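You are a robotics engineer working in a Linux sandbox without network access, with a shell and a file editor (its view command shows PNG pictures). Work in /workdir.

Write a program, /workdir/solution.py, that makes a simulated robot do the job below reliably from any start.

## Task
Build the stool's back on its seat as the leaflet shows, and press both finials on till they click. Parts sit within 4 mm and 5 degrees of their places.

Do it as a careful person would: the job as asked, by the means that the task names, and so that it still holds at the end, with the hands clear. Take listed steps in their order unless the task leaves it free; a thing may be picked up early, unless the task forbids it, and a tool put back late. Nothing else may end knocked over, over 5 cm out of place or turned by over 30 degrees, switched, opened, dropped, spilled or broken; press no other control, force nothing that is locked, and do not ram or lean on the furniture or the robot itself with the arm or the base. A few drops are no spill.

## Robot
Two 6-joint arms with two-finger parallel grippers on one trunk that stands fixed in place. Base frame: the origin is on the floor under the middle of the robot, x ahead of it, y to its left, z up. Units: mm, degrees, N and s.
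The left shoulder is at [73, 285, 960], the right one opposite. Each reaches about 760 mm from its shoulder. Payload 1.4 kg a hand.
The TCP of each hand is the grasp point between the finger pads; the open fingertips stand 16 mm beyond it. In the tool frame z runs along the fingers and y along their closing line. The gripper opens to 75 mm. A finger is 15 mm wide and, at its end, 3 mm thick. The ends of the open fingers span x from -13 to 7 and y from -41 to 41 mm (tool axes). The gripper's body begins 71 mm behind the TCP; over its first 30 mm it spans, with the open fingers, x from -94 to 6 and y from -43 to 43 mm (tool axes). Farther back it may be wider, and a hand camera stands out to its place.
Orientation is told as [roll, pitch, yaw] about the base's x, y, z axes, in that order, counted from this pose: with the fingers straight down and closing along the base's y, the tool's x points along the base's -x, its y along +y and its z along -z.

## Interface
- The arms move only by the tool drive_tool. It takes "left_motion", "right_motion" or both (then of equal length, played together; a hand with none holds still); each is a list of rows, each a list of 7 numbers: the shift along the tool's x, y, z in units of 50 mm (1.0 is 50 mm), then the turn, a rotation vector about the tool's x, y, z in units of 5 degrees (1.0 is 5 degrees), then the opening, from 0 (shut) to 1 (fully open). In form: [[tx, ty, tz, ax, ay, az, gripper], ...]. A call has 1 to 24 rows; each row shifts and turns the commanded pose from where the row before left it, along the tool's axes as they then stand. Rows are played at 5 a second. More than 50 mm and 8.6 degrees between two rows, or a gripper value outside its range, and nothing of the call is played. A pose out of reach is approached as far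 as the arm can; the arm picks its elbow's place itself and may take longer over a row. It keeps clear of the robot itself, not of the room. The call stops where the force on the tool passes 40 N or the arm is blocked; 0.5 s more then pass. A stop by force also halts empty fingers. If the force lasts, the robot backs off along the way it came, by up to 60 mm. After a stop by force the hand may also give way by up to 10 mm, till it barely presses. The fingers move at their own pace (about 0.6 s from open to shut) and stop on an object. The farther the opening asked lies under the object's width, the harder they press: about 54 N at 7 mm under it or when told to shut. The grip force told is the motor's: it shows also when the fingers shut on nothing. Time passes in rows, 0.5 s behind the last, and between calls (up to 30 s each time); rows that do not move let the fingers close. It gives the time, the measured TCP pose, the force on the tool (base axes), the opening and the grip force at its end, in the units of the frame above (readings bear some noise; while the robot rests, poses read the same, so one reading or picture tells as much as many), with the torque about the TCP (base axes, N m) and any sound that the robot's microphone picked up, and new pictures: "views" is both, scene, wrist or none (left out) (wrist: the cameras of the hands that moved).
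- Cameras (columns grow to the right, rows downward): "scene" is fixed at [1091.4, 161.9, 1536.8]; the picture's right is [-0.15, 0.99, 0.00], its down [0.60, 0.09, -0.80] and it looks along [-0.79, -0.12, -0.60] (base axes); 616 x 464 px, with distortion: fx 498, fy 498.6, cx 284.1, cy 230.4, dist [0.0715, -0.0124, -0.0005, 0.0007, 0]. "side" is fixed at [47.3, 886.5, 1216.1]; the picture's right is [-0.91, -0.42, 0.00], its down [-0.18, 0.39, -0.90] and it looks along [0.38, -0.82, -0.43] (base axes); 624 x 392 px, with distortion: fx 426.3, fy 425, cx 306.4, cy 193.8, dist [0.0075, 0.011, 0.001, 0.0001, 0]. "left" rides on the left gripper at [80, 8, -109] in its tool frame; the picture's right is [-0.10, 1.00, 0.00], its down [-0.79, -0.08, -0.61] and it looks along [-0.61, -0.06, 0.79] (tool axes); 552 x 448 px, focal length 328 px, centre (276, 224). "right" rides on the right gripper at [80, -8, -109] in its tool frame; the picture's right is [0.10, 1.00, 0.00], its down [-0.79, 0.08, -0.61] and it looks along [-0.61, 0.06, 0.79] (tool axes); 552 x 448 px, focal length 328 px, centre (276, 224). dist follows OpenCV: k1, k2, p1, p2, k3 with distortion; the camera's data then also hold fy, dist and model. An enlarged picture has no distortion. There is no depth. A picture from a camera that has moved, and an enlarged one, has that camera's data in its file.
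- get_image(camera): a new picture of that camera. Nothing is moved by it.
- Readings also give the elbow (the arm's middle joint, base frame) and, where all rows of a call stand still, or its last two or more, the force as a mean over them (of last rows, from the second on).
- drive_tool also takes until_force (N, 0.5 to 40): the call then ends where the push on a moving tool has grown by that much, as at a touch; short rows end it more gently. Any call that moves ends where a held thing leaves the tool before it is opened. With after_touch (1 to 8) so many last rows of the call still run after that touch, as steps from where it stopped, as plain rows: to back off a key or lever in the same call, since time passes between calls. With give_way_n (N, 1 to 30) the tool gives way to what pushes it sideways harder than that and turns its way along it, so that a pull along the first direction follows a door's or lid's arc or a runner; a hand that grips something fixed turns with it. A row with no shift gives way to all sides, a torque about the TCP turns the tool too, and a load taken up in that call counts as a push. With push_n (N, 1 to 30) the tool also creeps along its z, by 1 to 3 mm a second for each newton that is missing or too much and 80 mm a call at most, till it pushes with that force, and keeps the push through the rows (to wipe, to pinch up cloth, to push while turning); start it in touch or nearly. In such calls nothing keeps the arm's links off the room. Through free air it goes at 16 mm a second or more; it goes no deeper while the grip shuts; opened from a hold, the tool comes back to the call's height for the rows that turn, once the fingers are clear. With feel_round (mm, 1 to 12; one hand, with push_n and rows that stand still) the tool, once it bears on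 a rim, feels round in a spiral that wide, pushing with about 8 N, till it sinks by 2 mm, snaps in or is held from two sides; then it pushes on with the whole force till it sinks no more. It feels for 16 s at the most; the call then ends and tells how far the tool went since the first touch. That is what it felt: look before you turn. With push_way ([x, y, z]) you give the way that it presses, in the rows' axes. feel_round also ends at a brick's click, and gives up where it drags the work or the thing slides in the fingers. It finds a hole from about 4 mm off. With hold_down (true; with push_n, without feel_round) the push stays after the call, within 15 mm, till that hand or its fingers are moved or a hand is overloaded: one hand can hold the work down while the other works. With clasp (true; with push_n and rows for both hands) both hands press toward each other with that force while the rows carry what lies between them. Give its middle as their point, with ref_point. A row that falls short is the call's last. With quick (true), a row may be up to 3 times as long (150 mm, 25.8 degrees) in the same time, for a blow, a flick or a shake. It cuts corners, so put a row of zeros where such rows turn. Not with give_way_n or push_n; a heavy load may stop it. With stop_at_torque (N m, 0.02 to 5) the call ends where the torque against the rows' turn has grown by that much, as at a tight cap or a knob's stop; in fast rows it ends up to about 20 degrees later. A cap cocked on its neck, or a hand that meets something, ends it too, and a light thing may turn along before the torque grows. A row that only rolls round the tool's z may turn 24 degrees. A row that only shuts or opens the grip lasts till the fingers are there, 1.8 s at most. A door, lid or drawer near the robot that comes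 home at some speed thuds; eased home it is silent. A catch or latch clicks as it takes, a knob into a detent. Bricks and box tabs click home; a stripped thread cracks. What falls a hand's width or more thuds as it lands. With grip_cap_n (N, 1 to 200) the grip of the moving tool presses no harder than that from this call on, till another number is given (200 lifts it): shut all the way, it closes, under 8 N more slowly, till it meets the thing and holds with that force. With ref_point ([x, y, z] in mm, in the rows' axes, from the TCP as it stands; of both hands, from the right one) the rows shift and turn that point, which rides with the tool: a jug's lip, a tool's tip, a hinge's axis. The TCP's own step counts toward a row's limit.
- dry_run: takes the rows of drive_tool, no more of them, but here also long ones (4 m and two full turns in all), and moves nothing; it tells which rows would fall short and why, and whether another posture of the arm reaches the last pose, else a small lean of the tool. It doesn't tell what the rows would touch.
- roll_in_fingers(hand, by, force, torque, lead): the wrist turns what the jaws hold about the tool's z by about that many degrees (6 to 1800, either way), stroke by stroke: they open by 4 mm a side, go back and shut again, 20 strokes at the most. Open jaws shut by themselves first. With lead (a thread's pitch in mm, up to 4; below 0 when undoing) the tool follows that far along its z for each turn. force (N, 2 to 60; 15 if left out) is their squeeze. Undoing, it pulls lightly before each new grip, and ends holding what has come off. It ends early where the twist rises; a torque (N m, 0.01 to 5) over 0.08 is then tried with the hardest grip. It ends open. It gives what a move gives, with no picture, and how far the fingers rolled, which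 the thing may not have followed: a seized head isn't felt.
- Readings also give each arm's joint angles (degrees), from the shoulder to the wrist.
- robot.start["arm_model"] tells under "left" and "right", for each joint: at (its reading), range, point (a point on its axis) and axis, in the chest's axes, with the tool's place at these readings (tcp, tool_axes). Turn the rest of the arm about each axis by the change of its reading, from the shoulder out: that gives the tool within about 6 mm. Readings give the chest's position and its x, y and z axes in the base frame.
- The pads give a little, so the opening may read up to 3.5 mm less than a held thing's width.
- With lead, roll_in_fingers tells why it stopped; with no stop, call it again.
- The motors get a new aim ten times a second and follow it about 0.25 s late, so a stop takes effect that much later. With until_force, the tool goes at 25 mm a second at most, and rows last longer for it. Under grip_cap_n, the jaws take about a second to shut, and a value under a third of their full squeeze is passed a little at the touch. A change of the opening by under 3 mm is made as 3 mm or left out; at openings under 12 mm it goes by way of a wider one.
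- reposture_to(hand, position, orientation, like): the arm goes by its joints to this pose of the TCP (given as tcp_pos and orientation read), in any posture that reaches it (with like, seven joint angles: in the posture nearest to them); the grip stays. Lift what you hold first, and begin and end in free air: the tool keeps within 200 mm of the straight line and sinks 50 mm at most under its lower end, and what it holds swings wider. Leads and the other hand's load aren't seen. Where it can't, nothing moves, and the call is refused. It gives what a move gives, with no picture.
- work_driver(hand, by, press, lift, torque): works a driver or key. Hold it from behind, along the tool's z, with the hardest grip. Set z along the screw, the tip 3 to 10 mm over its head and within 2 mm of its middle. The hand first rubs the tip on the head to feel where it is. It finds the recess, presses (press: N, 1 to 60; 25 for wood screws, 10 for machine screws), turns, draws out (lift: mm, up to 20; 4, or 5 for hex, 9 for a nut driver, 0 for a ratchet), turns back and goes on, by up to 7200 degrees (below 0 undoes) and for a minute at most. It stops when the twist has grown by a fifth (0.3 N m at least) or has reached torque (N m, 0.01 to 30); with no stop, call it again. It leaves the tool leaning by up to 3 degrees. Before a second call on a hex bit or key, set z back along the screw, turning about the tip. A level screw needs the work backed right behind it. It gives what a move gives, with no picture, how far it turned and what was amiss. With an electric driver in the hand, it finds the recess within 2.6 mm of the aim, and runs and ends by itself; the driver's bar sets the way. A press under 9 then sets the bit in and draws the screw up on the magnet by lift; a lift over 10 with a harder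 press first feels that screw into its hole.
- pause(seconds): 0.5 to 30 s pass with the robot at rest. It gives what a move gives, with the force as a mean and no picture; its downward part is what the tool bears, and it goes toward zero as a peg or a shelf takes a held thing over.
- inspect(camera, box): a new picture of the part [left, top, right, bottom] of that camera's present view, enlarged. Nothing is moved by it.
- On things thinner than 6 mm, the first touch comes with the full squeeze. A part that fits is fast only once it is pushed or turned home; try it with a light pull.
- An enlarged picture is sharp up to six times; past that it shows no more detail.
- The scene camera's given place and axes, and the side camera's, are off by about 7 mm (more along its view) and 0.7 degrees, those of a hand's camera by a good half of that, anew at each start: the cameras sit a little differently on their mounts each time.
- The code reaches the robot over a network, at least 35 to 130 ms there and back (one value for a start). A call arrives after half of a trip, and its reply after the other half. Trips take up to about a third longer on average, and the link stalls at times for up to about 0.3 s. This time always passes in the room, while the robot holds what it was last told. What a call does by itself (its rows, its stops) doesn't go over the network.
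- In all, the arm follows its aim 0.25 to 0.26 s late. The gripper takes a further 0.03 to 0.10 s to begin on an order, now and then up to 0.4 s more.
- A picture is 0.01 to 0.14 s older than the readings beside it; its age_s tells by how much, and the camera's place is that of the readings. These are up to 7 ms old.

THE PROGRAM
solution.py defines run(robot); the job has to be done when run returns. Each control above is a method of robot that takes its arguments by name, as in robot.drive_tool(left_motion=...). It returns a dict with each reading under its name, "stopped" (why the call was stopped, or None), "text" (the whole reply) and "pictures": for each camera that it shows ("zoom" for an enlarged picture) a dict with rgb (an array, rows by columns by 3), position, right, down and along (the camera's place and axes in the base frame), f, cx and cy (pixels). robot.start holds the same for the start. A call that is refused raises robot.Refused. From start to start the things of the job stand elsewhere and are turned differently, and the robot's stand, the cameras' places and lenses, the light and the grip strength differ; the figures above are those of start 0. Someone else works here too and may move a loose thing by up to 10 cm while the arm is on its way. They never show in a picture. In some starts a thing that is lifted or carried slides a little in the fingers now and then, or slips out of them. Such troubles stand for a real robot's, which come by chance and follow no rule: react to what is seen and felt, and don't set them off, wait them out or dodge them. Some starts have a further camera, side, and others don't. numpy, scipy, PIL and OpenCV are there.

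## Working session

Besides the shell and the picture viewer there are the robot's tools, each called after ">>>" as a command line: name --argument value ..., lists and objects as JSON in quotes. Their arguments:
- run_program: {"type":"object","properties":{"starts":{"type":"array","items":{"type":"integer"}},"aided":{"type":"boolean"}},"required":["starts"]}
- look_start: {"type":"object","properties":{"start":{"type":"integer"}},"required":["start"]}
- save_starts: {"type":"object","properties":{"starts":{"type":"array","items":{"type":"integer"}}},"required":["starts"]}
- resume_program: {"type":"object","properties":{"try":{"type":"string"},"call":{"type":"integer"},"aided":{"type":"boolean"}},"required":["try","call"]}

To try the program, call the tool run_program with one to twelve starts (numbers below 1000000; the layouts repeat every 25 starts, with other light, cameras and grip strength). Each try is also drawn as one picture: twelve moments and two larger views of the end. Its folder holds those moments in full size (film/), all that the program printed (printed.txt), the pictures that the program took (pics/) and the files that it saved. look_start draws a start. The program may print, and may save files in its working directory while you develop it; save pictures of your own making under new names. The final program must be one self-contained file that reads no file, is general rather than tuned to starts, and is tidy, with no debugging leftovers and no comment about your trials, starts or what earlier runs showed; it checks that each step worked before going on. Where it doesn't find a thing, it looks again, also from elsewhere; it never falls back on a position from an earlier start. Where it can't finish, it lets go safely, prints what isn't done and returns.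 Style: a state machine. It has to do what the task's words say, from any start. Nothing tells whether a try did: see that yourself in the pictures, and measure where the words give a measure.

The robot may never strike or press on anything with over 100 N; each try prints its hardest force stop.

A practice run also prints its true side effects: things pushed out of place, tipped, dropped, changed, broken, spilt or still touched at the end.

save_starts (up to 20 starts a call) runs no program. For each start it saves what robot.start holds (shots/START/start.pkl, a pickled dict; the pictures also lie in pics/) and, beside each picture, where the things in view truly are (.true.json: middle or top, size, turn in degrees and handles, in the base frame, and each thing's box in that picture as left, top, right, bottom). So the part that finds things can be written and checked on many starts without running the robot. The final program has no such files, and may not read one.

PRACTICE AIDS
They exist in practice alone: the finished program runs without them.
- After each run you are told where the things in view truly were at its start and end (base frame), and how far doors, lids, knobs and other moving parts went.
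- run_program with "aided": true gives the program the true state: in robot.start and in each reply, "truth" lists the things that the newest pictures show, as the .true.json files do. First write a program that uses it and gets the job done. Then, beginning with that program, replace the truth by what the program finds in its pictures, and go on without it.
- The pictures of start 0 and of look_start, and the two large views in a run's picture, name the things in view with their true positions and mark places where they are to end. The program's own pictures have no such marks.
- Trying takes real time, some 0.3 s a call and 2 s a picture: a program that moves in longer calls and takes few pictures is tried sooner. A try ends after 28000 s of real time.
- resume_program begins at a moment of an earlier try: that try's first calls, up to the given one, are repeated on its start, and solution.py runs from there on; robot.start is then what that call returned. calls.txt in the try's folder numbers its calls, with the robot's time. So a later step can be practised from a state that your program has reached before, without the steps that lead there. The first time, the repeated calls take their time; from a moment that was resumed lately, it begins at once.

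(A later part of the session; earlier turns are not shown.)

```bash
cd /workdir && cat src/f_job.py
```

```text
# ----------------------------------------------------------------------------------- state machine

SEARCH_SPOTS = [(x, y) for x in (-100, 70, 230) for y in (-450, -220, 0, 330) if x < 200 or y < 100]
CLICK = "snap"


class Job:
    """Each state is a method that returns the next state; a Trouble leads to recover."""

    def __init__(self, robot):
        self.bench = Bench(robot)
        self.space, self.planner = self.bench.space, Planner(self.bench.space)
        self.views, self.loose, self.placed = [], [], {}
        self.piece_count, self.rack_places, self.early = 0, [], []
        self.piece = self.move = self.in_hand = self.target = None
        self.lost_at, self.searches = ARC_MIDDLE, Counter()
        self.setbacks, self.anchor = 0, self.find_seat  # the anchor is the state at which work begins anew

    def run(self, state):
        while state is not None:
            try:
                state = state()
            except (Trouble, self.bench.robot.Refused) as trouble:
                print(trouble)
                self.setbacks += 1
                state = self.recover if self.setbacks < 12 else self.give_up

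    # ---- what is known

    @property
    def open_goals(self):
        """The goals that may be worked on now: the next one, or both finials."""
        goals = [goal for goal in GOALS if goal not in self.placed]
        return goals if goals and goals[0].part is FINIAL else goals[:1]

    @property
    def missing(self):
        """The kind of part to search for, if any: one that is needed now, or that was not searched for yet."""
        known = Counter(piece.part for piece in self.loose)
        for part, count in Counter(goal.part for goal in GOALS if goal not in self.placed).items():
            if known[part] < count and (not self.searches[part] or (part is self.open_goals[0].part and not known[part])):
                return part
        return None

    def note(self, piece, pose):
        piece.pose = pose
        self.space.things[piece.name] = moved_balls(pose, piece.part.balls)

    def add(self, part, pose):
        self.piece_count += 1
        piece = Piece(f"{part.name} no. {self.piece_count}", part, pose)
        self.loose.append(piece)
        self.note(piece, pose)
        return piece

    def forget(self, piece):
        self.loose.remove(piece)
        self.space.things.pop(piece.name, None)
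        self.lost_at, self.searches[piece.part] = at(piece.pose, piece.part.middle), 0

    def book(self, piece, goal):
        self.note(piece, goal.pose)
        self.loose.remove(piece)
        self.placed[goal], self.setbacks = piece, 0

    def is_new(self, part, pose, ignore=None):
        """Whether no known piece is in this place."""
        others = [balls for name, balls in self.space.things.items() if name != ignore]
        return np.median(ball_distance(apply(pose, part.balls[:, :3]), others)) > 4

    # ---- states: getting to know the bench

    def find_seat(self):
        self.views, self.anchor = [self.bench.find_seat()], self.learn
        return self.learn

    def learn(self):
        for arm in self.bench.arms:
            if not arm.learnt:
                self.bench.park(self.bench.other(arm))
                self.views += self.bench.learn_arm(arm)
        self.anchor = self.survey
        return self.survey

    def survey(self):
        for part, pose in self.bench.survey(self.views):
            self.add(part, pose).fresh = True
            self.rack_places.append(pose)
        for part, count, views in ((RAIL, 1, self.views[-7:]), (FINIAL, 2, self.views)):
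            for pose, _ in find_lying(part, views, *WORK_AREA):
                if count and self.is_new(part, pose):
                    self.add(part, pose)
                    count -= 1
        del self.space.boxes["unseen left"], self.space.boxes["unseen right"]
        self.views, self.anchor = [], self.choose
        self.early = [piece for piece in self.loose if piece.part is FINIAL and self.planner.gets_shut_in(piece)]
        return self.choose

    def choose(self):
        """Picks the next piece and its move."""
        if not self.open_goals:
            return self.finish
        if self.missing:
            return self.search
        self.early = [piece for piece in self.early if piece in self.loose]
        goals = FINIAL_GOALS if self.early else self.open_goals
        pieces = self.early[:1] or [piece for piece in self.loose if piece.part is goals[0].part]
        pieces = [piece for piece in pieces if not piece.racked][:1] or pieces
        fresh = [piece for piece in pieces if piece.fresh]
        if not fresh:
            self.piece = pieces[0]
            return self.look
        if goals[0].part is not FINIAL and goals[0].holds(fresh[0].pose):
            self.book(fresh[0], goals[0])
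            return self.choose
        self.move = self.planner.plan(fresh, goals)
        if self.move is None:
            self.early = []
            for piece in pieces:
                piece.fresh = False
            self.loose.append(self.loose.pop(self.loose.index(pieces[0])))
            raise Trouble(f"no way was found to move a {goals[0].part.name}")
        self.piece = self.move.piece
        return self.take

    def look(self):
        """Looks closely at a loose piece, which may have been moved."""
        piece, part = self.piece, self.piece.part
        middle, points = at(piece.pose, part.middle), apply(piece.pose, part.balls[:, :3] + 6 * UP)
        elevation, distance, turns = {FINIAL: (64, 250, [0]), RAIL: (62, 420, [0])}.get(part, (52, 330, [-25, 25]))
        aside = (0, 20, -20)[self.setbacks % 3]
        views = [self.bench.look_down(middle, turn + aside, elevation, distance, see=points, ignore=[piece.name]) for turn in turns]
        views = [view for view in views if view]
        if not views:
            self.forget(piece)
            raise Trouble(f"the {part.name} cannot be looked at")
        pose, quality = settle(part, views, piece.pose)
        if quality < CERTAIN:
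            others = [pair for pair in find_lying(part, views, middle[:2] - 170, middle[:2] + 170)
                      if self.is_new(part, pair[0], piece.name)]
            pose, quality = max([(pose, quality)] + others, key=lambda pair: pair[1])
        if quality < SURE:
            self.forget(piece)
            raise Trouble(f"the {part.name} is not where it was")
        piece.fresh = norm(at(pose, part.middle) - middle) < 45
        self.note(piece, pose)
        return self.choose

    def search(self):
        """Looks over the bench for a missing piece, place by place, and from another side each time."""
        part = self.missing
        if self.searches[part] > 3:
            print(f"a {part.name} was not found")
            return self.give_up
        turn = (0, 35, -35, 15)[self.searches[part]]
        for spot in [self.lost_at[:2]] + sorted(SEARCH_SPOTS, key=lambda spot: norm(spot - self.lost_at[:2])):
            view = self.bench.look_down(np.r_[spot, TABLE], turn, 62, 430)
            found = find_lying(part, [view], *WORK_AREA) if view else []
            if view and part in (SPINDLE, POST):
                upright = self.rack_places + [goal.pose for goal in PEG_GOALS.values()]
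                found += [settle(part, [view], pose, 10) for pose in upright
                          if self.is_new(part, pose) and share_shown(part, view, pose) > 0.5]
            for pose, quality in sorted(found, key=lambda pair: -pair[1]):
                if quality > (SURE + CERTAIN) / 2 and self.is_new(part, pose):
                    self.add(part, pose)
                    return self.choose
        self.searches[part] += 1
        return self.choose

    # ---- the piece in the hand

    def hold(self, in_hand):
        self.in_hand = in_hand
        self.move.arm.load = np.zeros((0, 4)) if in_hand is None else moved_balls(in_hand, self.piece.part.balls)

    @property
    def held_pose(self):
        return self.move.arm.pose_at(self.move.arm.joints) @ self.in_hand

    @property
    def height(self):
        """How far the held piece is above its target."""
        return (at(self.held_pose, self.piece.part.middle) - at(self.target, self.piece.part.middle))[2]

    def hand_for(self, rise):
        """The hand's pose that holds the piece at this height over its target."""
        return frame(rise * UP) @ self.target @ inverse(self.in_hand)

    def carry(self, poses, rise):
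        """Takes the held piece to rise above the first of these poses at which the hand can put it down."""
        arm = self.move.arm
        for pose in poses:
            cost, hand = self.planner.rate(arm, self.piece, [pose], inverse(self.in_hand)[None], rise)
            if np.isfinite(cost[0, 0]):
                self.target = hand[0, 0] @ self.in_hand
                return self.bench.travel(arm, self.hand_for(rise))
        raise Trouble(f"the {self.piece.part.name} cannot be put there as it is held")

    def measure(self, views, doubt):
        """Finds how the held piece sits in the hand; it may have slid."""
        arm, part = self.move.arm, self.piece.part
        if arm.empty:
            raise Trouble(f"the {part.name} has slipped out")
        about = frame(place(arm.pose)) @ spun(bearing(arm.pose[:3, 1]) - 90)
        spread = np.array([1.5, 1.2, 1.5, 0.5, 3 if part is FINIAL else 1, 0 if part.turned else 0.6])
        pose, quality = fit(part, views, self.held_pose, spread * [doubt, 1, doubt, 1.5, doubt, 1.5], about)
        if quality < (SURE + CERTAIN) / 2:
            pose, quality = max((pose, quality), fit(part, views, self.held_pose, spread * [6, 1.5, 6, 3, 8, 3], about, 28),
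                                key=lambda pair: pair[1])
        if quality < PLAIN:
            raise Trouble(f"the held {part.name} is not seen")
        self.hold(inverse(arm.pose_at(arm.joints)) @ pose)

    def let_go(self):
        arm, piece = self.move.arm, self.piece
        arm.grip(piece.part.width + SPARE)
        self.hold(None)
        self.note(piece, self.target)
        arm.back_off()

    def last_look(self):
        """Where the hand's camera sees the piece; pegs in the rack are first placed by all of them together."""
        piece, part, pose = self.piece, self.piece.part, self.piece.pose
        group = [each for each in self.loose if each.racked] if piece.racked else [piece]
        view = self.bench.picture(self.move.arm, ignore=[each.name for each in group])
        spread = {FINIAL: [5, 5, 1.5, 0, 0, 0], RAIL: [5, 5, 1.5, 0.4, 0.4, 1.5]}.get(part, [5, 5, 1.5, 0.5, 0.5, 2.5])
        if piece.racked:
            pegs = joined([(each.part, each.pose) for each in group])
            pose = fit(pegs, [view], np.eye(4), [6, 6, 2.5, 0.3, 0.3, 0.7], frame(at(pose, part.middle)))[0] @ pose
            spread = [0.8, 0.8, 0.3, 0.4, 0.4, 0]
        pose, quality = fit(part, [view], pose, spread)
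        if quality < (PLAIN if piece.racked else SURE):
            raise Trouble(f"the {part.name} is not seen in front of the hand")
        return pose

    def post_observer(self):
        """Sets the other hand's camera where it sees the piece meet its mate from the side."""
        arm, goal = self.move.arm, self.move.goal
        observer, marks = self.bench.other(arm), apply(goal.pose, goal.marks) + goal.entry * UP
        middle, observer.opening = marks.mean(0), FULL_OPENING
        behind = bearing(place(arm.pose @ arm.lens()) - middle)
        azimuth = min(behind + 75, behind - 75, key=lambda side: abs(wrap(side - bearing(observer.foot - middle))))
        see = (marks[:, None] + np.outer([1, 8, 20, 35], UP)).reshape(-1, 3)
        wishes = [(middle + 40 * heading(0), bearing(observer.foot - middle), 28, 430)] if goal is RAIL_GOAL else []
        wishes += [(middle + 25 * UP, azimuth, 22, 290), (middle + 25 * UP, bearing(observer.foot - middle), 30, 330)]
        ahead = arm.solve(np.array([self.hand_for(0), self.hand_for(0) @ frame([0, 0, -BACK_OFF])]))
        arm.ahead = ahead[room(ahead) > 0]
        try:
            if not any(self.bench.go_look(observer, *wish, above=13, see=see) for wish in wishes):
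                raise Trouble("the other camera finds no place to watch from")
        finally:
            arm.ahead = ahead[:0]

    def both_views(self, pose):
        """Views of the piece near this pose by both hands, each tied to what the piece is to meet."""
        arm, piece, goal = self.move.arm, self.piece, self.move.goal
        marks, balls = apply(goal.pose, goal.marks) + goal.entry * UP, moved_balls(pose, piece.part.balls)
        around = np.vstack([marks - (60 if goal.mates else 20) * UP, balls[:, :3]])
        views = [self.bench.picture(arm, ignore=[piece.name]), self.bench.picture(self.bench.other(arm), around, [piece.name])]
        for view in views:
            if not goal.mates:
                register(view, [hole for hole, each in PEG_GOALS.items() if each not in self.placed], least=1)
            view.screens.append(balls)
            for mate, spread in goal.mates:
                found, quality = fit(mate, [view], np.eye(4), spread, frame(marks.mean(0)))
                if quality > PLAIN:
                    view.correction = inverse(found) @ view.correction
            view.screens.pop()
        return views

    # ---- states: moving a piece

    def take(self):
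        piece, part, arm, hand = self.piece, self.piece.part, self.move.arm, self.move.hand
        arm.opening, piece.fresh = part.width + SPARE, False
        self.bench.travel(arm, hand @ frame([0, 0, -BACK_OFF]))
        seen = self.last_look()
        hand = seen @ inverse(piece.pose) @ hand
        arm.glide_to(hand @ frame([0, 0, -12]), 16)
        arm.approach(hand, -12 * hand[:3, 2], 1.8, tries=2)
        arm.grip(0)
        if not -5.5 < arm.width - part.width < (11 if part is FINIAL else 3):
            raise Trouble(f"the {part.name} was not gripped")
        off = inverse(arm.pose_at(arm.joints)) @ hand
        self.hold(frame(place(off) * [1, 0, 1], turn_of(off) * [0, 1, 0]) @ inverse(hand) @ seen)
        del self.space.things[piece.name]
        arm.rise(LIFT)
        return self.fit_in if self.move.stop is None else self.set_down

    def set_down(self):
        """Puts the piece down at a stop, to take it anew."""
        arm, piece = self.move.arm, self.piece
        stops, costs = self.planner.stops(piece)
        self.carry([self.move.stop] * (self.move.stop is not None) + list(stops[np.argsort(costs)]), 30)
        arm.glide_to(self.hand_for(-2), 6)
        for _ in range(2):
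            if self.height > 0.5:
                arm.shift(-5 * UP, 4)
        self.let_go()
        self.early = [other for other in self.early if other is not piece]
        self.loose.insert(0, self.loose.pop(self.loose.index(piece)))
        return self.choose

    def fit_in(self):
        """Lines the piece up over its place with both cameras and lowers it, again if it does not go in."""
        arm, goal = self.move.arm, self.move.goal
        self.carry([goal.pose], goal.entry + 25)
        self.post_observer()
        self.measure(self.both_views(self.held_pose), 2.5)
        for attempt in range(10):
            arm.approach(self.hand_for(goal.entry + 6), 18 * UP, 0.75 * goal.tolerance, apply(self.in_hand, goal.marks))
            self.measure(self.both_views(self.held_pose), 1)
            misses = apply(self.held_pose, goal.marks) - apply(goal.pose, goal.marks)
            if norm(misses[:, :2]).max() > goal.tolerance * (1 + attempt / 5) or lean(self.held_pose) > 2 + 4 * (goal.part is FINIAL):
                continue
            arm.sink(self.hand_for(0), 1.5, grip_cap_n=goal.part.light_grip)
            depth, aside = goal.entry - self.height, norm((place(arm.pose) - place(self.hand_for(0)))[:2])
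            if depth > 0.35 * goal.entry and aside < 0.45 * depth:
                return self.press if goal.part is FINIAL else self.check
            arm.grip(0)
            arm.glide_to(self.hand_for(goal.entry + 12), 6)
        raise Trouble(f"the {goal.name} does not go in")

    def press(self):
        """Pushes the finial down, harder and harder, till it clicks."""
        arm = self.move.arm
        rest, arm.heard = arm.joints, ""
        with suppress(Trouble):
            for force in range(10, 35, 4):
                if CLICK not in arm.heard:
                    arm.lean_on(rest, force)
        with suppress(Trouble):
            arm.lean_on(rest, 0)
        if CLICK not in arm.heard:
            raise Trouble("the finial does not click")
        self.book(self.piece, self.move.goal)
        self.let_go()
        return self.choose

    def check(self):
        """Lets go and makes sure that the piece sits in its place."""
        piece, goal = self.piece, self.move.goal
        self.let_go()
        spread = [1.5, 1.5, 5, 1.5, 1.5, 0 if piece.part.turned else 0.7]
        pose, quality = fit(piece.part, self.both_views(self.target), self.target, spread, frame(at(goal.pose, goal.marks.mean(0))))
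        if quality < PLAIN or not goal.holds(pose):
            self.note(piece, pose)
            raise Trouble(f"the {goal.name} does not sit right")
        self.book(piece, goal)
        return self.choose

    # ---- states: setbacks and the end

    def recover(self):
        """Brings the hands into free air. A held piece gets one more try, then it is put down; a lost one is searched for."""
        reply = self.bench.robot.pause(seconds=1.0)
        for arm in self.bench.arms:
            arm.read(reply)
        if self.in_hand is not None and self.move.arm.empty:
            self.piece.pose = self.held_pose
            self.forget(self.piece)
            self.hold(None)
        if self.in_hand is not None:
            self.move.failures += 1
            self.move.arm.grip(0)
            if self.space.clearance(self.move.arm, self.move.arm.joints) < 15:
                self.move.arm.rise(LIFT)
            return self.fit_in if self.move.stop is None and self.move.failures < 2 else self.set_down
        for arm in self.bench.arms:
            if self.space.clearance(arm, arm.joints) < 15 or arm.opening == 0:
                arm.grip(max(arm.opening, min(arm.width + SPARE, FULL_OPENING)))
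                arm.back_off()
        return self.anchor

    def give_up(self):
        print("not done:", ", ".join(goal.name for goal in GOALS if goal not in self.placed))
        if self.in_hand is not None:
            with suppress(Trouble, self.bench.robot.Refused):
                self.set_down()
        if self.in_hand is not None:
            self.target = self.held_pose
            with suppress(Trouble, self.bench.robot.Refused):
                balls = moved_balls(self.target, self.piece.part.balls)
                self.move.arm.shift((self.space.ground(balls[:, :3]) + balls[:, 3] - balls[:, 2]).max() * UP, 6)
            with suppress(Trouble, self.bench.robot.Refused):
                self.let_go()
        return self.finish

    def finish(self):
        for arm in self.bench.arms:
            with suppress(Trouble, self.bench.robot.Refused):
                self.bench.park(arm)
        return None


def run(robot):
    job = Job(robot)
    job.run(job.find_seat)
```

```bash
cd /workdir && cat src/dbg.py tools/b.sh tools/res.py tools/sf.py; ls runs dev tools
```

```text
# ===== development only
import pickle, traceback, time, io, base64, zlib, sys
np.set_printoptions(precision=1, suppress=True, linewidth=200)
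class Logged:
    def __init__(s, robot):
        s.r = robot; s.start = robot.start; s.Refused = robot.Refused; s.log = []; s.clock = 0
        s.log.append(dict(name='start', kw={}, reply=s.strip(robot.start)))
    def strip(s, r):
        e = {k: v for k, v in r.items() if k != 'pictures'}
        e['pictures'] = {c: {k: v for k, v in p.items() if k != 'rgb'} for c, p in r.get('pictures', {}).items()}
        return e
    def __getattr__(s, name):
        if name.startswith('__'): raise AttributeError(name)
        def call(**kw):
            try: r = getattr(s.r, name)(**kw)
            except s.Refused as e:
                s.log.append(dict(name=name, kw=kw, refused=str(e))); print('REFUSED', name, e); raise
            s.log.append(dict(name=name, kw=kw, reply=s.strip(r)))
            if r.get('stopped'): print('STOPPED', s.n, r['stopped'])
            for k in r:
                if 'out of reach' in k: print('SHORT', s.n, k[:5], r[k])
            for k in r:
                if 'sound' in k or 'hear' in k: print('  SOUND', s.n, k, r[k])
            if 'clock' in r: s.clock = r['clock']
            return r
        return call
    @property
    def n(s): return len(s.log) - 1 + OFFSET
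    @property
    def real(s): return type(s.r).__name__ != 'Replay'
    def save(s):
        if s.real: pickle.dump(s.log, open('log.pkl', 'wb'))
OFFSET = 0; RESUME = None; KEEP = False; FITS = []; STOP_AT = None; JOB = [None]
def show(a):
    print(a.name,len(a.sightings),'zero',a.error[ZERO],'foot',a.foot,'lens',a.error[9:15],'sag',a.error[SAG],'white',a.white*100, *['%d:%.1f'%(len(s.holes),np.sqrt(((s.seen.ravel()-s.linear(a)[0])**2).mean())*FOCAL) for s in a.sightings[:12]])
def ori(p): return 'lean %.1f@%d yaw %.1f'%(lean(p),bearing(p[:3,2]),bearing(p[:3,0]))
_fit=fit
def fit(part,views,pose,spread,about=None,rounds=20):
    r=_fit(part,views,pose,spread,about,rounds)
    if rounds>=20:
        print('   fit',part.name,'#%d'%views[0].arm.robot.n,''.join(v.arm.name[0] for v in views),place(r[0]),'moved',at(r[0],part.middle)-at(pose,part.middle),ori(r[0]),'q %.2f'%r[1])
    if KEEP and (rounds>=20 or KEEP>1): FITS.append((part,views,pose,r,views[0].arm.robot.n,[v.camera for v in views],[v.shows(apply(r[0],part.outline(place(inverse(r[0])@v.camera))[0])) for v in views]))
    return r
_approach=Arm.approach
def approach(s,pose,back,tolerance,points=((0,0,0),),tries=3):
    n=s.robot.n; _approach(s,pose,back,tolerance,points,tries); P=np.array(points,float)
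    print('   approach',s.name,s.robot.n-n,'miss',*(apply(s.pose_at(s.joints),P)-apply(pose,P)),'bias',s.bias)
Arm.approach=approach
_lean_on=Arm.lean_on
def lean_on(s,rest,force):
    _lean_on(s,rest,force); print('   lean',force,'tcp',place(s.pose_at(s.joints))-place(s.pose_at(rest)),'turn',turn_of(s.pose_at(s.joints)@inverse(s.pose_at(rest))),'F',s.force,'w',s.width)
Arm.lean_on=lean_on
_sink=Arm.sink
def sink(s,pose,force,**o):
    _sink(s,pose,force,**o); print('   sink: tcp off',place(s.pose_at(s.joints))-place(pose),'turn',turn_of(s.pose_at(s.joints)@inverse(pose)),'F',s.force,'w',s.width)
Arm.sink=sink
_let_go=Job.let_go
def let_go(s):
    a=s.move.arm; print('   release: off',at(s.held_pose,s.piece.part.middle)-at(s.target,s.piece.part.middle),ori(s.held_pose),'F',a.force,'w',a.width); _let_go(s)
Job.let_go=let_go
Arm.force=property(lambda s:np.array(s.reply.get(s.name+'_mean force',s.reply[s.name+'_force'])))
Arm.ahead=np.zeros((0,6)); Arm.heard=''; Arm.learnt=True; Move.failures=0
def named(): return {**{p.name:p for p in (SPINDLE,POST,RAIL,FINIAL)},**{'g '+g.name:g for g in GOALS}}
def dump(job):
    ids={id(v):k for k,v in named().items()}; ids[id(job.bench.robot)]='robot'
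    anchor=job.anchor; job.anchor=anchor.__name__
    class P(pickle.Pickler):
        def persistent_id(s,o):
            if isinstance(o,type) and globals().get(o.__name__) is o and o.__module__==Job.__module__: return 'class '+o.__name__
            return ids.get(id(o))
    f=io.BytesIO(); keep=[(a,a.reply) for a in job.bench.arms]
    for a,_ in keep: a.reply={k:v for k,v in a.reply.items() if k!='pictures'}
    P(f,2).dump((job,CHANCE.bit_generator.state))
    for a,r in keep: a.reply=r
    job.anchor=anchor
    return base64.b85encode(zlib.compress(f.getvalue()))
def load(text,robot):
    class U(pickle.Unpickler):
        def persistent_load(s,k): return robot if k=='robot' else globals()[k[6:]] if k.startswith('class ') else named()[k]
    job,CHANCE.bit_generator.state=U(io.BytesIO(zlib.decompress(base64.b85decode(text)))).load()
    job.anchor=getattr(job,job.__dict__.get('anchor','choose')); job.__dict__.setdefault('searches',Counter())
    for a in job.bench.arms: a.reply=robot.start
    for k,v in Job(robot).__dict__.items() if 'left' in robot.start.get('pictures',{}) and 'right' in robot.start['pictures'] else getattr(Job,'DEFAULTS',{}).items(): job.__dict__.setdefault(k,v)
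    return job
def true_things(robot):
    for e in robot.log[::-1]:
        if 'truth' in e.get('reply',{}): return e['reply']['truth']
    return []
def traced(name):
    f=getattr(Job,name)
    def state(s):
        rb=s.bench.robot; m=s.move; extra=''
        if name=='take':
            G=inverse(m.piece.pose)@m.hand
            extra='%s %s at %s cost %.0f tilt %d head %d -> %s'%(m.arm.name,m.piece.name,at(m.piece.pose,m.piece.part.middle),m.cost,(180-lean(m.hand))*(1 if m.hand[2,0]<0 else -1),bearing(m.hand[:3,1])-90,m.goal.name if m.stop is None else (at(m.stop,m.piece.part.middle),round(lean(m.stop))))
        if name!='choose': print('%s #%d t=%.0f'%(name.upper(),rb.n,rb.clock),extra)
        if rb.real and name not in('find_seat','learn','survey'):
            STATES[rb.n,name]=dump(s); pickle.dump(STATES,open('states.pkl','wb')); rb.save()
        if STOP_AT and STOP_AT(s,name): return None
        r=f(s)
        if name=='learn': [show(a) for a in s.bench.arms]
        if name=='survey':
            print('  boxes',[(k,*b[0][:2].round().tolist(),*b[1][:2].round().tolist()) for k,b in s.space.boxes.items() if 'block' in k])
            print('  ',*['%s %s'%(p.part.name[:3],at(p.pose,p.part.middle)[:2])+(' %d'%bearing(p.pose[:3,2 if p.part.turned else 0]) if p.part in(RAIL,FINIAL) else '') for p in s.loose],'early',[p.name for p in s.early])
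        return r
    state.__name__=name; setattr(Job,name,state)
STATES={}
for _n in 'find_seat learn survey choose look search take set_down fit_in press check recover give_up finish'.split():
    if hasattr(Job,_n): traced(_n)
def run(robot):
    robot=Logged(robot)
    try:
        job=JOB[0]=load(RESUME[1],robot) if RESUME else Job(robot)
        job.run(getattr(job,RESUME[0] if RESUME else 'find_seat'))
        print('END #%d t=%.0f placed %d'%(robot.n,robot.clock,len(job.placed)))
    except Exception: traceback.print_exc(file=sys.stdout)
    finally: robot.save()
cd /workdir; cat src/[a-y]_*.py src/dbg.py "$@" > solution.py; python -m py_compile solution.py
"""res.py RUN call [state] [extra.py]: builds solution.py to resume RUN at that call"""
import sys,pickle,glob,os
D,n=sys.argv[1],int(sys.argv[2]); S=pickle.load(open(glob.glob(f'/workdir/runs/{D}*')[0]+'/states.pkl','rb'))
keys=[k for k in S if k[0]==n and (len(sys.argv)<4 or k[1]==sys.argv[3])]; print(keys); k=keys[0]
open('/workdir/dev/resume.py','w').write(f"RESUME=({k[1]!r},{S[k]!r}); OFFSET={n}\n")
os.system('sh /workdir/tools/b.sh dev/resume.py '+' '.join(sys.argv[4:]))
"""sf.py RUN call state last: resume from a checkpoint offline with the present code; draws the fits"""
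import sys; sys.path.insert(0,'/workdir/tools')
from fits import *
import pickle
def from_state(D,n,state,last,own=False,quiet=False,patch=None):
    D=glob.glob(f'/workdir/runs/{D}*')[0]
    g=build(D+'/solution.py') if own else build(*sorted(glob.glob('/workdir/src/[a-y]_*.py')),'/workdir/src/dbg.py')
    import re; m=re.search(r'OFFSET=(\d+)',open(D+'/solution.py').read()); off=int(m.group(1)) if m else 0
    S=pickle.load(open(D+'/states.pkl','rb')); R=Replay(D,last-off); R.n=n-off; R.start=R.reply(n-off)
    g.update(KEEP=True,RESUME=(state,S[n,state]),OFFSET=n)
    if patch: patch(g)
    with contextlib.redirect_stdout(io.StringIO() if quiet else sys.stdout):
        try: g['run'](R)
        except End as e: print(e)
    return g
if __name__=='__main__':
    g=from_state(sys.argv[1],int(sys.argv[2]),sys.argv[3],int(sys.argv[4]),own='own' in sys.argv)
    ims=pics(g,lambda n:True); cv2.imwrite('/workdir/tmp/a.png',mont(ims,min(4,len(ims)),448,448))
dev:
an1.py
an2.py
an3.py
an4.py
an5.py
an6.py
e1.py
e2.py
e3.py
e4.py
e5.py
kin.py
kin0.py
lib0.py
resume.py
stop1.py
stop2.py
stop3.py
stop4.py
t1.py
t10.py
t11.py
t12.py
t13.py
t14.py
t15.py
t16.py
t17.py
t18.py
t19.py
t2.py
t20.py
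t21.py
t22.py
t23.py
t3.py
t4.py
t5.py
t6.py
t7.py
t8.py
t9.py
x1.py
x2.py
x3.py
x4.py

runs:
002_start1
004_start0
005_start1
006_start1
006_start11
007_start1
008_start1
009_start1
010_start0
010_start1
010_start13
010_start7
011_start1
011_start13
012_start13
013_start13
014_start0
014_start13
014_start20
014_start5
015_start0
015_start13
016_start0
017_start0
018_start0
019_start0
020_start0
020_start11
020_start13
020_start18
020_start2
020_start5
021_start1

tools:
b.sh
cache.py
fits.py
kin.py
lay.py
mm.py
mont.py
replay.py
res.py
rp.py
sf.py
```

```bash
cd /workdir && grep -n -A400 "TAKE #4[0-9][0-9].*finial" runs/020_start0/printed.txt | cut -c1-220 | head -190
```

```text
221:TAKE #438 t=931 right finial no. 11 at [  57.5 -515.6  -13.7] cost 25 tilt 39 head -74 -> (array([-112., -105.,   22.]), 0)
222-   fit finial #441 r [  65.  -534.6  -16. ] moved [1.7 1.8 1.9] lean 79.0@105 yaw 105.3 q 0.94
223-   approach right 2 miss [20.5 19.8  7.1] bias [-4.6  2.6  4.  -3.9  1.8 -1.7]
224-the finial was not gripped
225-RECOVER #445 t=950 
226-LOOK #448 t=956 
227-   fit finial #451 r [  67.  -549.5  -18.5] moved [-0.2 -0.   0.2] lean 79.0@96 yaw 96.9 q 0.94
228:TAKE #451 t=961 right finial no. 11 at [  64.4 -528.1  -14.3] cost 26 tilt 39 head -83 -> (array([-112., -105.,   22.]), 0)
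229-   fit finial #454 r [  68.7 -546.9  -16.3] moved [1.7 2.6 2.2] lean 79.0@96 yaw 96.9 q 0.93
230-   approach right 2 miss [12.7 15.3  3.8] bias [-5.8  2.3  5.2 -4.9  1.9 -2.2]
231-the finial was not gripped
232-RECOVER #458 t=980 
233-LOOK #461 t=986 
234-   fit finial #464 r [  48.7 -554.3  -16. ] moved [-0.1 -0.6 -0.1] lean 79.0@-17 yaw -17.9 q 0.93
235:TAKE #464 t=990 right finial no. 11 at [  69.2 -561.   -11.8] cost 42 tilt -4 head -17 -> (array([-112., -105.,   15.]), 79)
236-   fit finial #467 r [  46.2 -555.4  -16.5] moved [-2.5 -1.  -0.6] lean 79.0@-17 yaw -17.9 q 0.90
237-   approach right 2 miss [14.2  7.2 -3.9] bias [-7.   1.1  6.4 -5.2  2.9 -1.6]
238-the finial was not gripped
239-RECOVER #471 t=1009 
240-LOOK #474 t=1015 
241-   fit finial #477 r [  35.7 -534.5  -17.7] moved [0.1 0.2 0. ] lean 79.0@-24 yaw -24.7 q 0.93
242:TAKE #477 t=1018 right finial no. 11 at [  55.3 -543.5  -13.5] cost 35 tilt -14 head -24 -> (array([-112., -105.,   22.]), 0)
243-   fit finial #480 r [  34.5 -532.1  -16.7] moved [-1.2  2.4  1. ] lean 79.0@-24 yaw -24.7 q 0.87
244-   approach right 2 miss [11.1 -1.2 -2.2] bias [-7.5 -0.1  7.6 -6.1  3.5 -0.8]
245-SET_DOWN #485 t=1039 
246-   release: off [ 37.3 -60.7  13.7] lean 13.4@158 yaw 87.3 F [-0.1  1.   1.3] w 26.4
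247-LOOK #492 t=1059 
248-   fit finial #495 r [-148.4 -103.1   10.8] moved [0.  0.8 0. ] lean 79.0@-3 yaw -3.2 q 0.35
249-the finial is not where it was
250-RECOVER #495 t=1064 
251-SEARCH #496 t=1067 
252-LOOK #499 t=1071 
253-   fit finial #502 r [ -76.8 -292.   -17.9] moved [ 0.1 -0.1 -0.2] lean 79.0@83 yaw 83.7 q 0.93
254-TAKE #502 t=1076 right finial no. 12 at [ -74.4 -270.5  -13.7] cost 55 tilt 1 head -2 -> (array([-112., -105.,   15.]), 79)
255-   fit finial #505 r [ -76.3 -292.3  -16.5] moved [ 0.5 -0.3  1.4] lean 79.0@83 yaw 83.7 q 0.92
256-   approach right 2 miss [  6.6 -16.9   3.2] bias [-6.3  1.1  6.4 -4.9  2.3  0.4]
257-the finial was not gripped
258-RECOVER #509 t=1095 
259-LOOK #512 t=1100 
260-   fit finial #515 r [ -92.6 -298.8  -16.4] moved [-0.1  0.   0.1] lean 79.0@81 yaw 81.6 q 0.92
261-TAKE #515 t=1103 right finial no. 12 at [ -89.5 -277.4  -12.2] cost 30 tilt -24 head -266 -> (array([-112., -105.,   22.]), 0)
262-   fit finial #518 r [ -93.4 -298.5  -14.9] moved [-0.8  0.3  1.5] lean 79.0@81 yaw 81.6 q 0.92
263-   approach right 2 miss [ 12.6 -20.3   7.5] bias [-5.1  2.3  5.2 -3.7  1.1  1.6]
264-SET_DOWN #523 t=1126 
265-STOPPED 528 stopped in row 6 (right hand): the held thing left the tool; the commanded pose is now the measured one
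266-the right arm was stopped: stopped in row 6 (right hand): the held thing left the tool; the commanded pose is now the measured one
267-RECOVER #528 t=1140 
268-SEARCH #531 t=1145 
269-  SOUND 532 heard thud, thud
270-LOOK #546 t=1168 
271-   fit finial #551 r [141.2  36.9  11.1] moved [-0.5  0.  -0.1] lean 79.0@-118 yaw -118.2 q 0.63
272-no way was found to move a finial
273-RECOVER #551 t=1179 
274-LOOK #554 t=1189 
275-   fit finial #559 l [144.6  21.2  11.6] moved [-0.4 -0.  -0. ] lean 79.0@-153 yaw -153.1 q 0.63
276-LOOK #559 t=1199 
277-   fit finial #562 l [99.5 28.  10.1] moved [ 0.1 -0.  -0.2] lean 79.0@165 yaw 165.8 q 0.03
278-the finial is not where it was
279-RECOVER #562 t=1207 
280-SEARCH #563 t=1210 
281-SEARCH #599 t=1267 
282-LOOK #602 t=1273 
283-   fit finial #605 r [-223.3 -562.7  -18. ] moved [0.5 2.8 0. ] lean 79.0@-100 yaw -100.0 q 0.39
284-LOOK #605 t=1280 
285-   fit finial #608 r [-257.6 -743.5  -30.2] moved [0. 0. 0.] lean 0.0@0 yaw 0.0 q 0.00
286-LOOK #608 t=1287 
287-   fit finial #611 r [-373.  -849.   -27.3] moved [-0.2  0.1  0. ] lean 0.0@0 yaw 0.0 q 0.00
288-LOOK #611 t=1292 
289-   fit finial #614 r [-366.1 -965.4  -25.2] moved [-0.2  0.3  0.1] lean 0.0@0 yaw 0.0 q 0.43
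290-LOOK #614 t=1298 
291-   fit finial #617 r [-392.2 -994.2  -20.2] moved [-0.4  0.3 -0.3] lean 79.0@176 yaw 176.8 q 0.59
292-TAKE #617 t=1304 right finial no. 14 at [-413.8 -993.   -16. ] cost 53 tilt 49 head -135 -> (array([-112.,  105.,   15.]), 79)
293-   fit finial #620 r [-401.6 -991.6  -17.4] moved [-9.4  2.6  2.8] lean 79.0@176 yaw 176.8 q 0.31
294-the finial is not seen in front of the hand
295-RECOVER #620 t=1314 
296-LOOK #623 t=1320 
297-   fit finial #626 r [-402.7 -954.6  -22. ] moved [-0.4 -0.6 -0.5] lean 79.0@-102 yaw -102.1 q 0.39
298-the finial is not where it was
299-RECOVER #626 t=1324 
300-SEARCH #627 t=1327 
301-LOOK #651 t=1367 
302-   fit finial #654 r [ 106.8 -119.1   10.3] moved [ 0.2  0.5 -0.1] lean 79.0@148 yaw 148.3 q 0.75
303-no way was found to move a finial
304-RECOVER #654 t=1373 
305-LOOK #655 t=1381 
306-   fit finial #658 r [  98.5 -107.2    8.8] moved [-2.3 -1.3 -0.3] lean 79.0@-143 yaw -143.7 q 0.71
307-no way was found to move a finial
308-GIVE_UP #658 t=1386 
309-not done: right finial
310-FINISH #658 t=1386 
311-END #662 t=1401 placed 10
```

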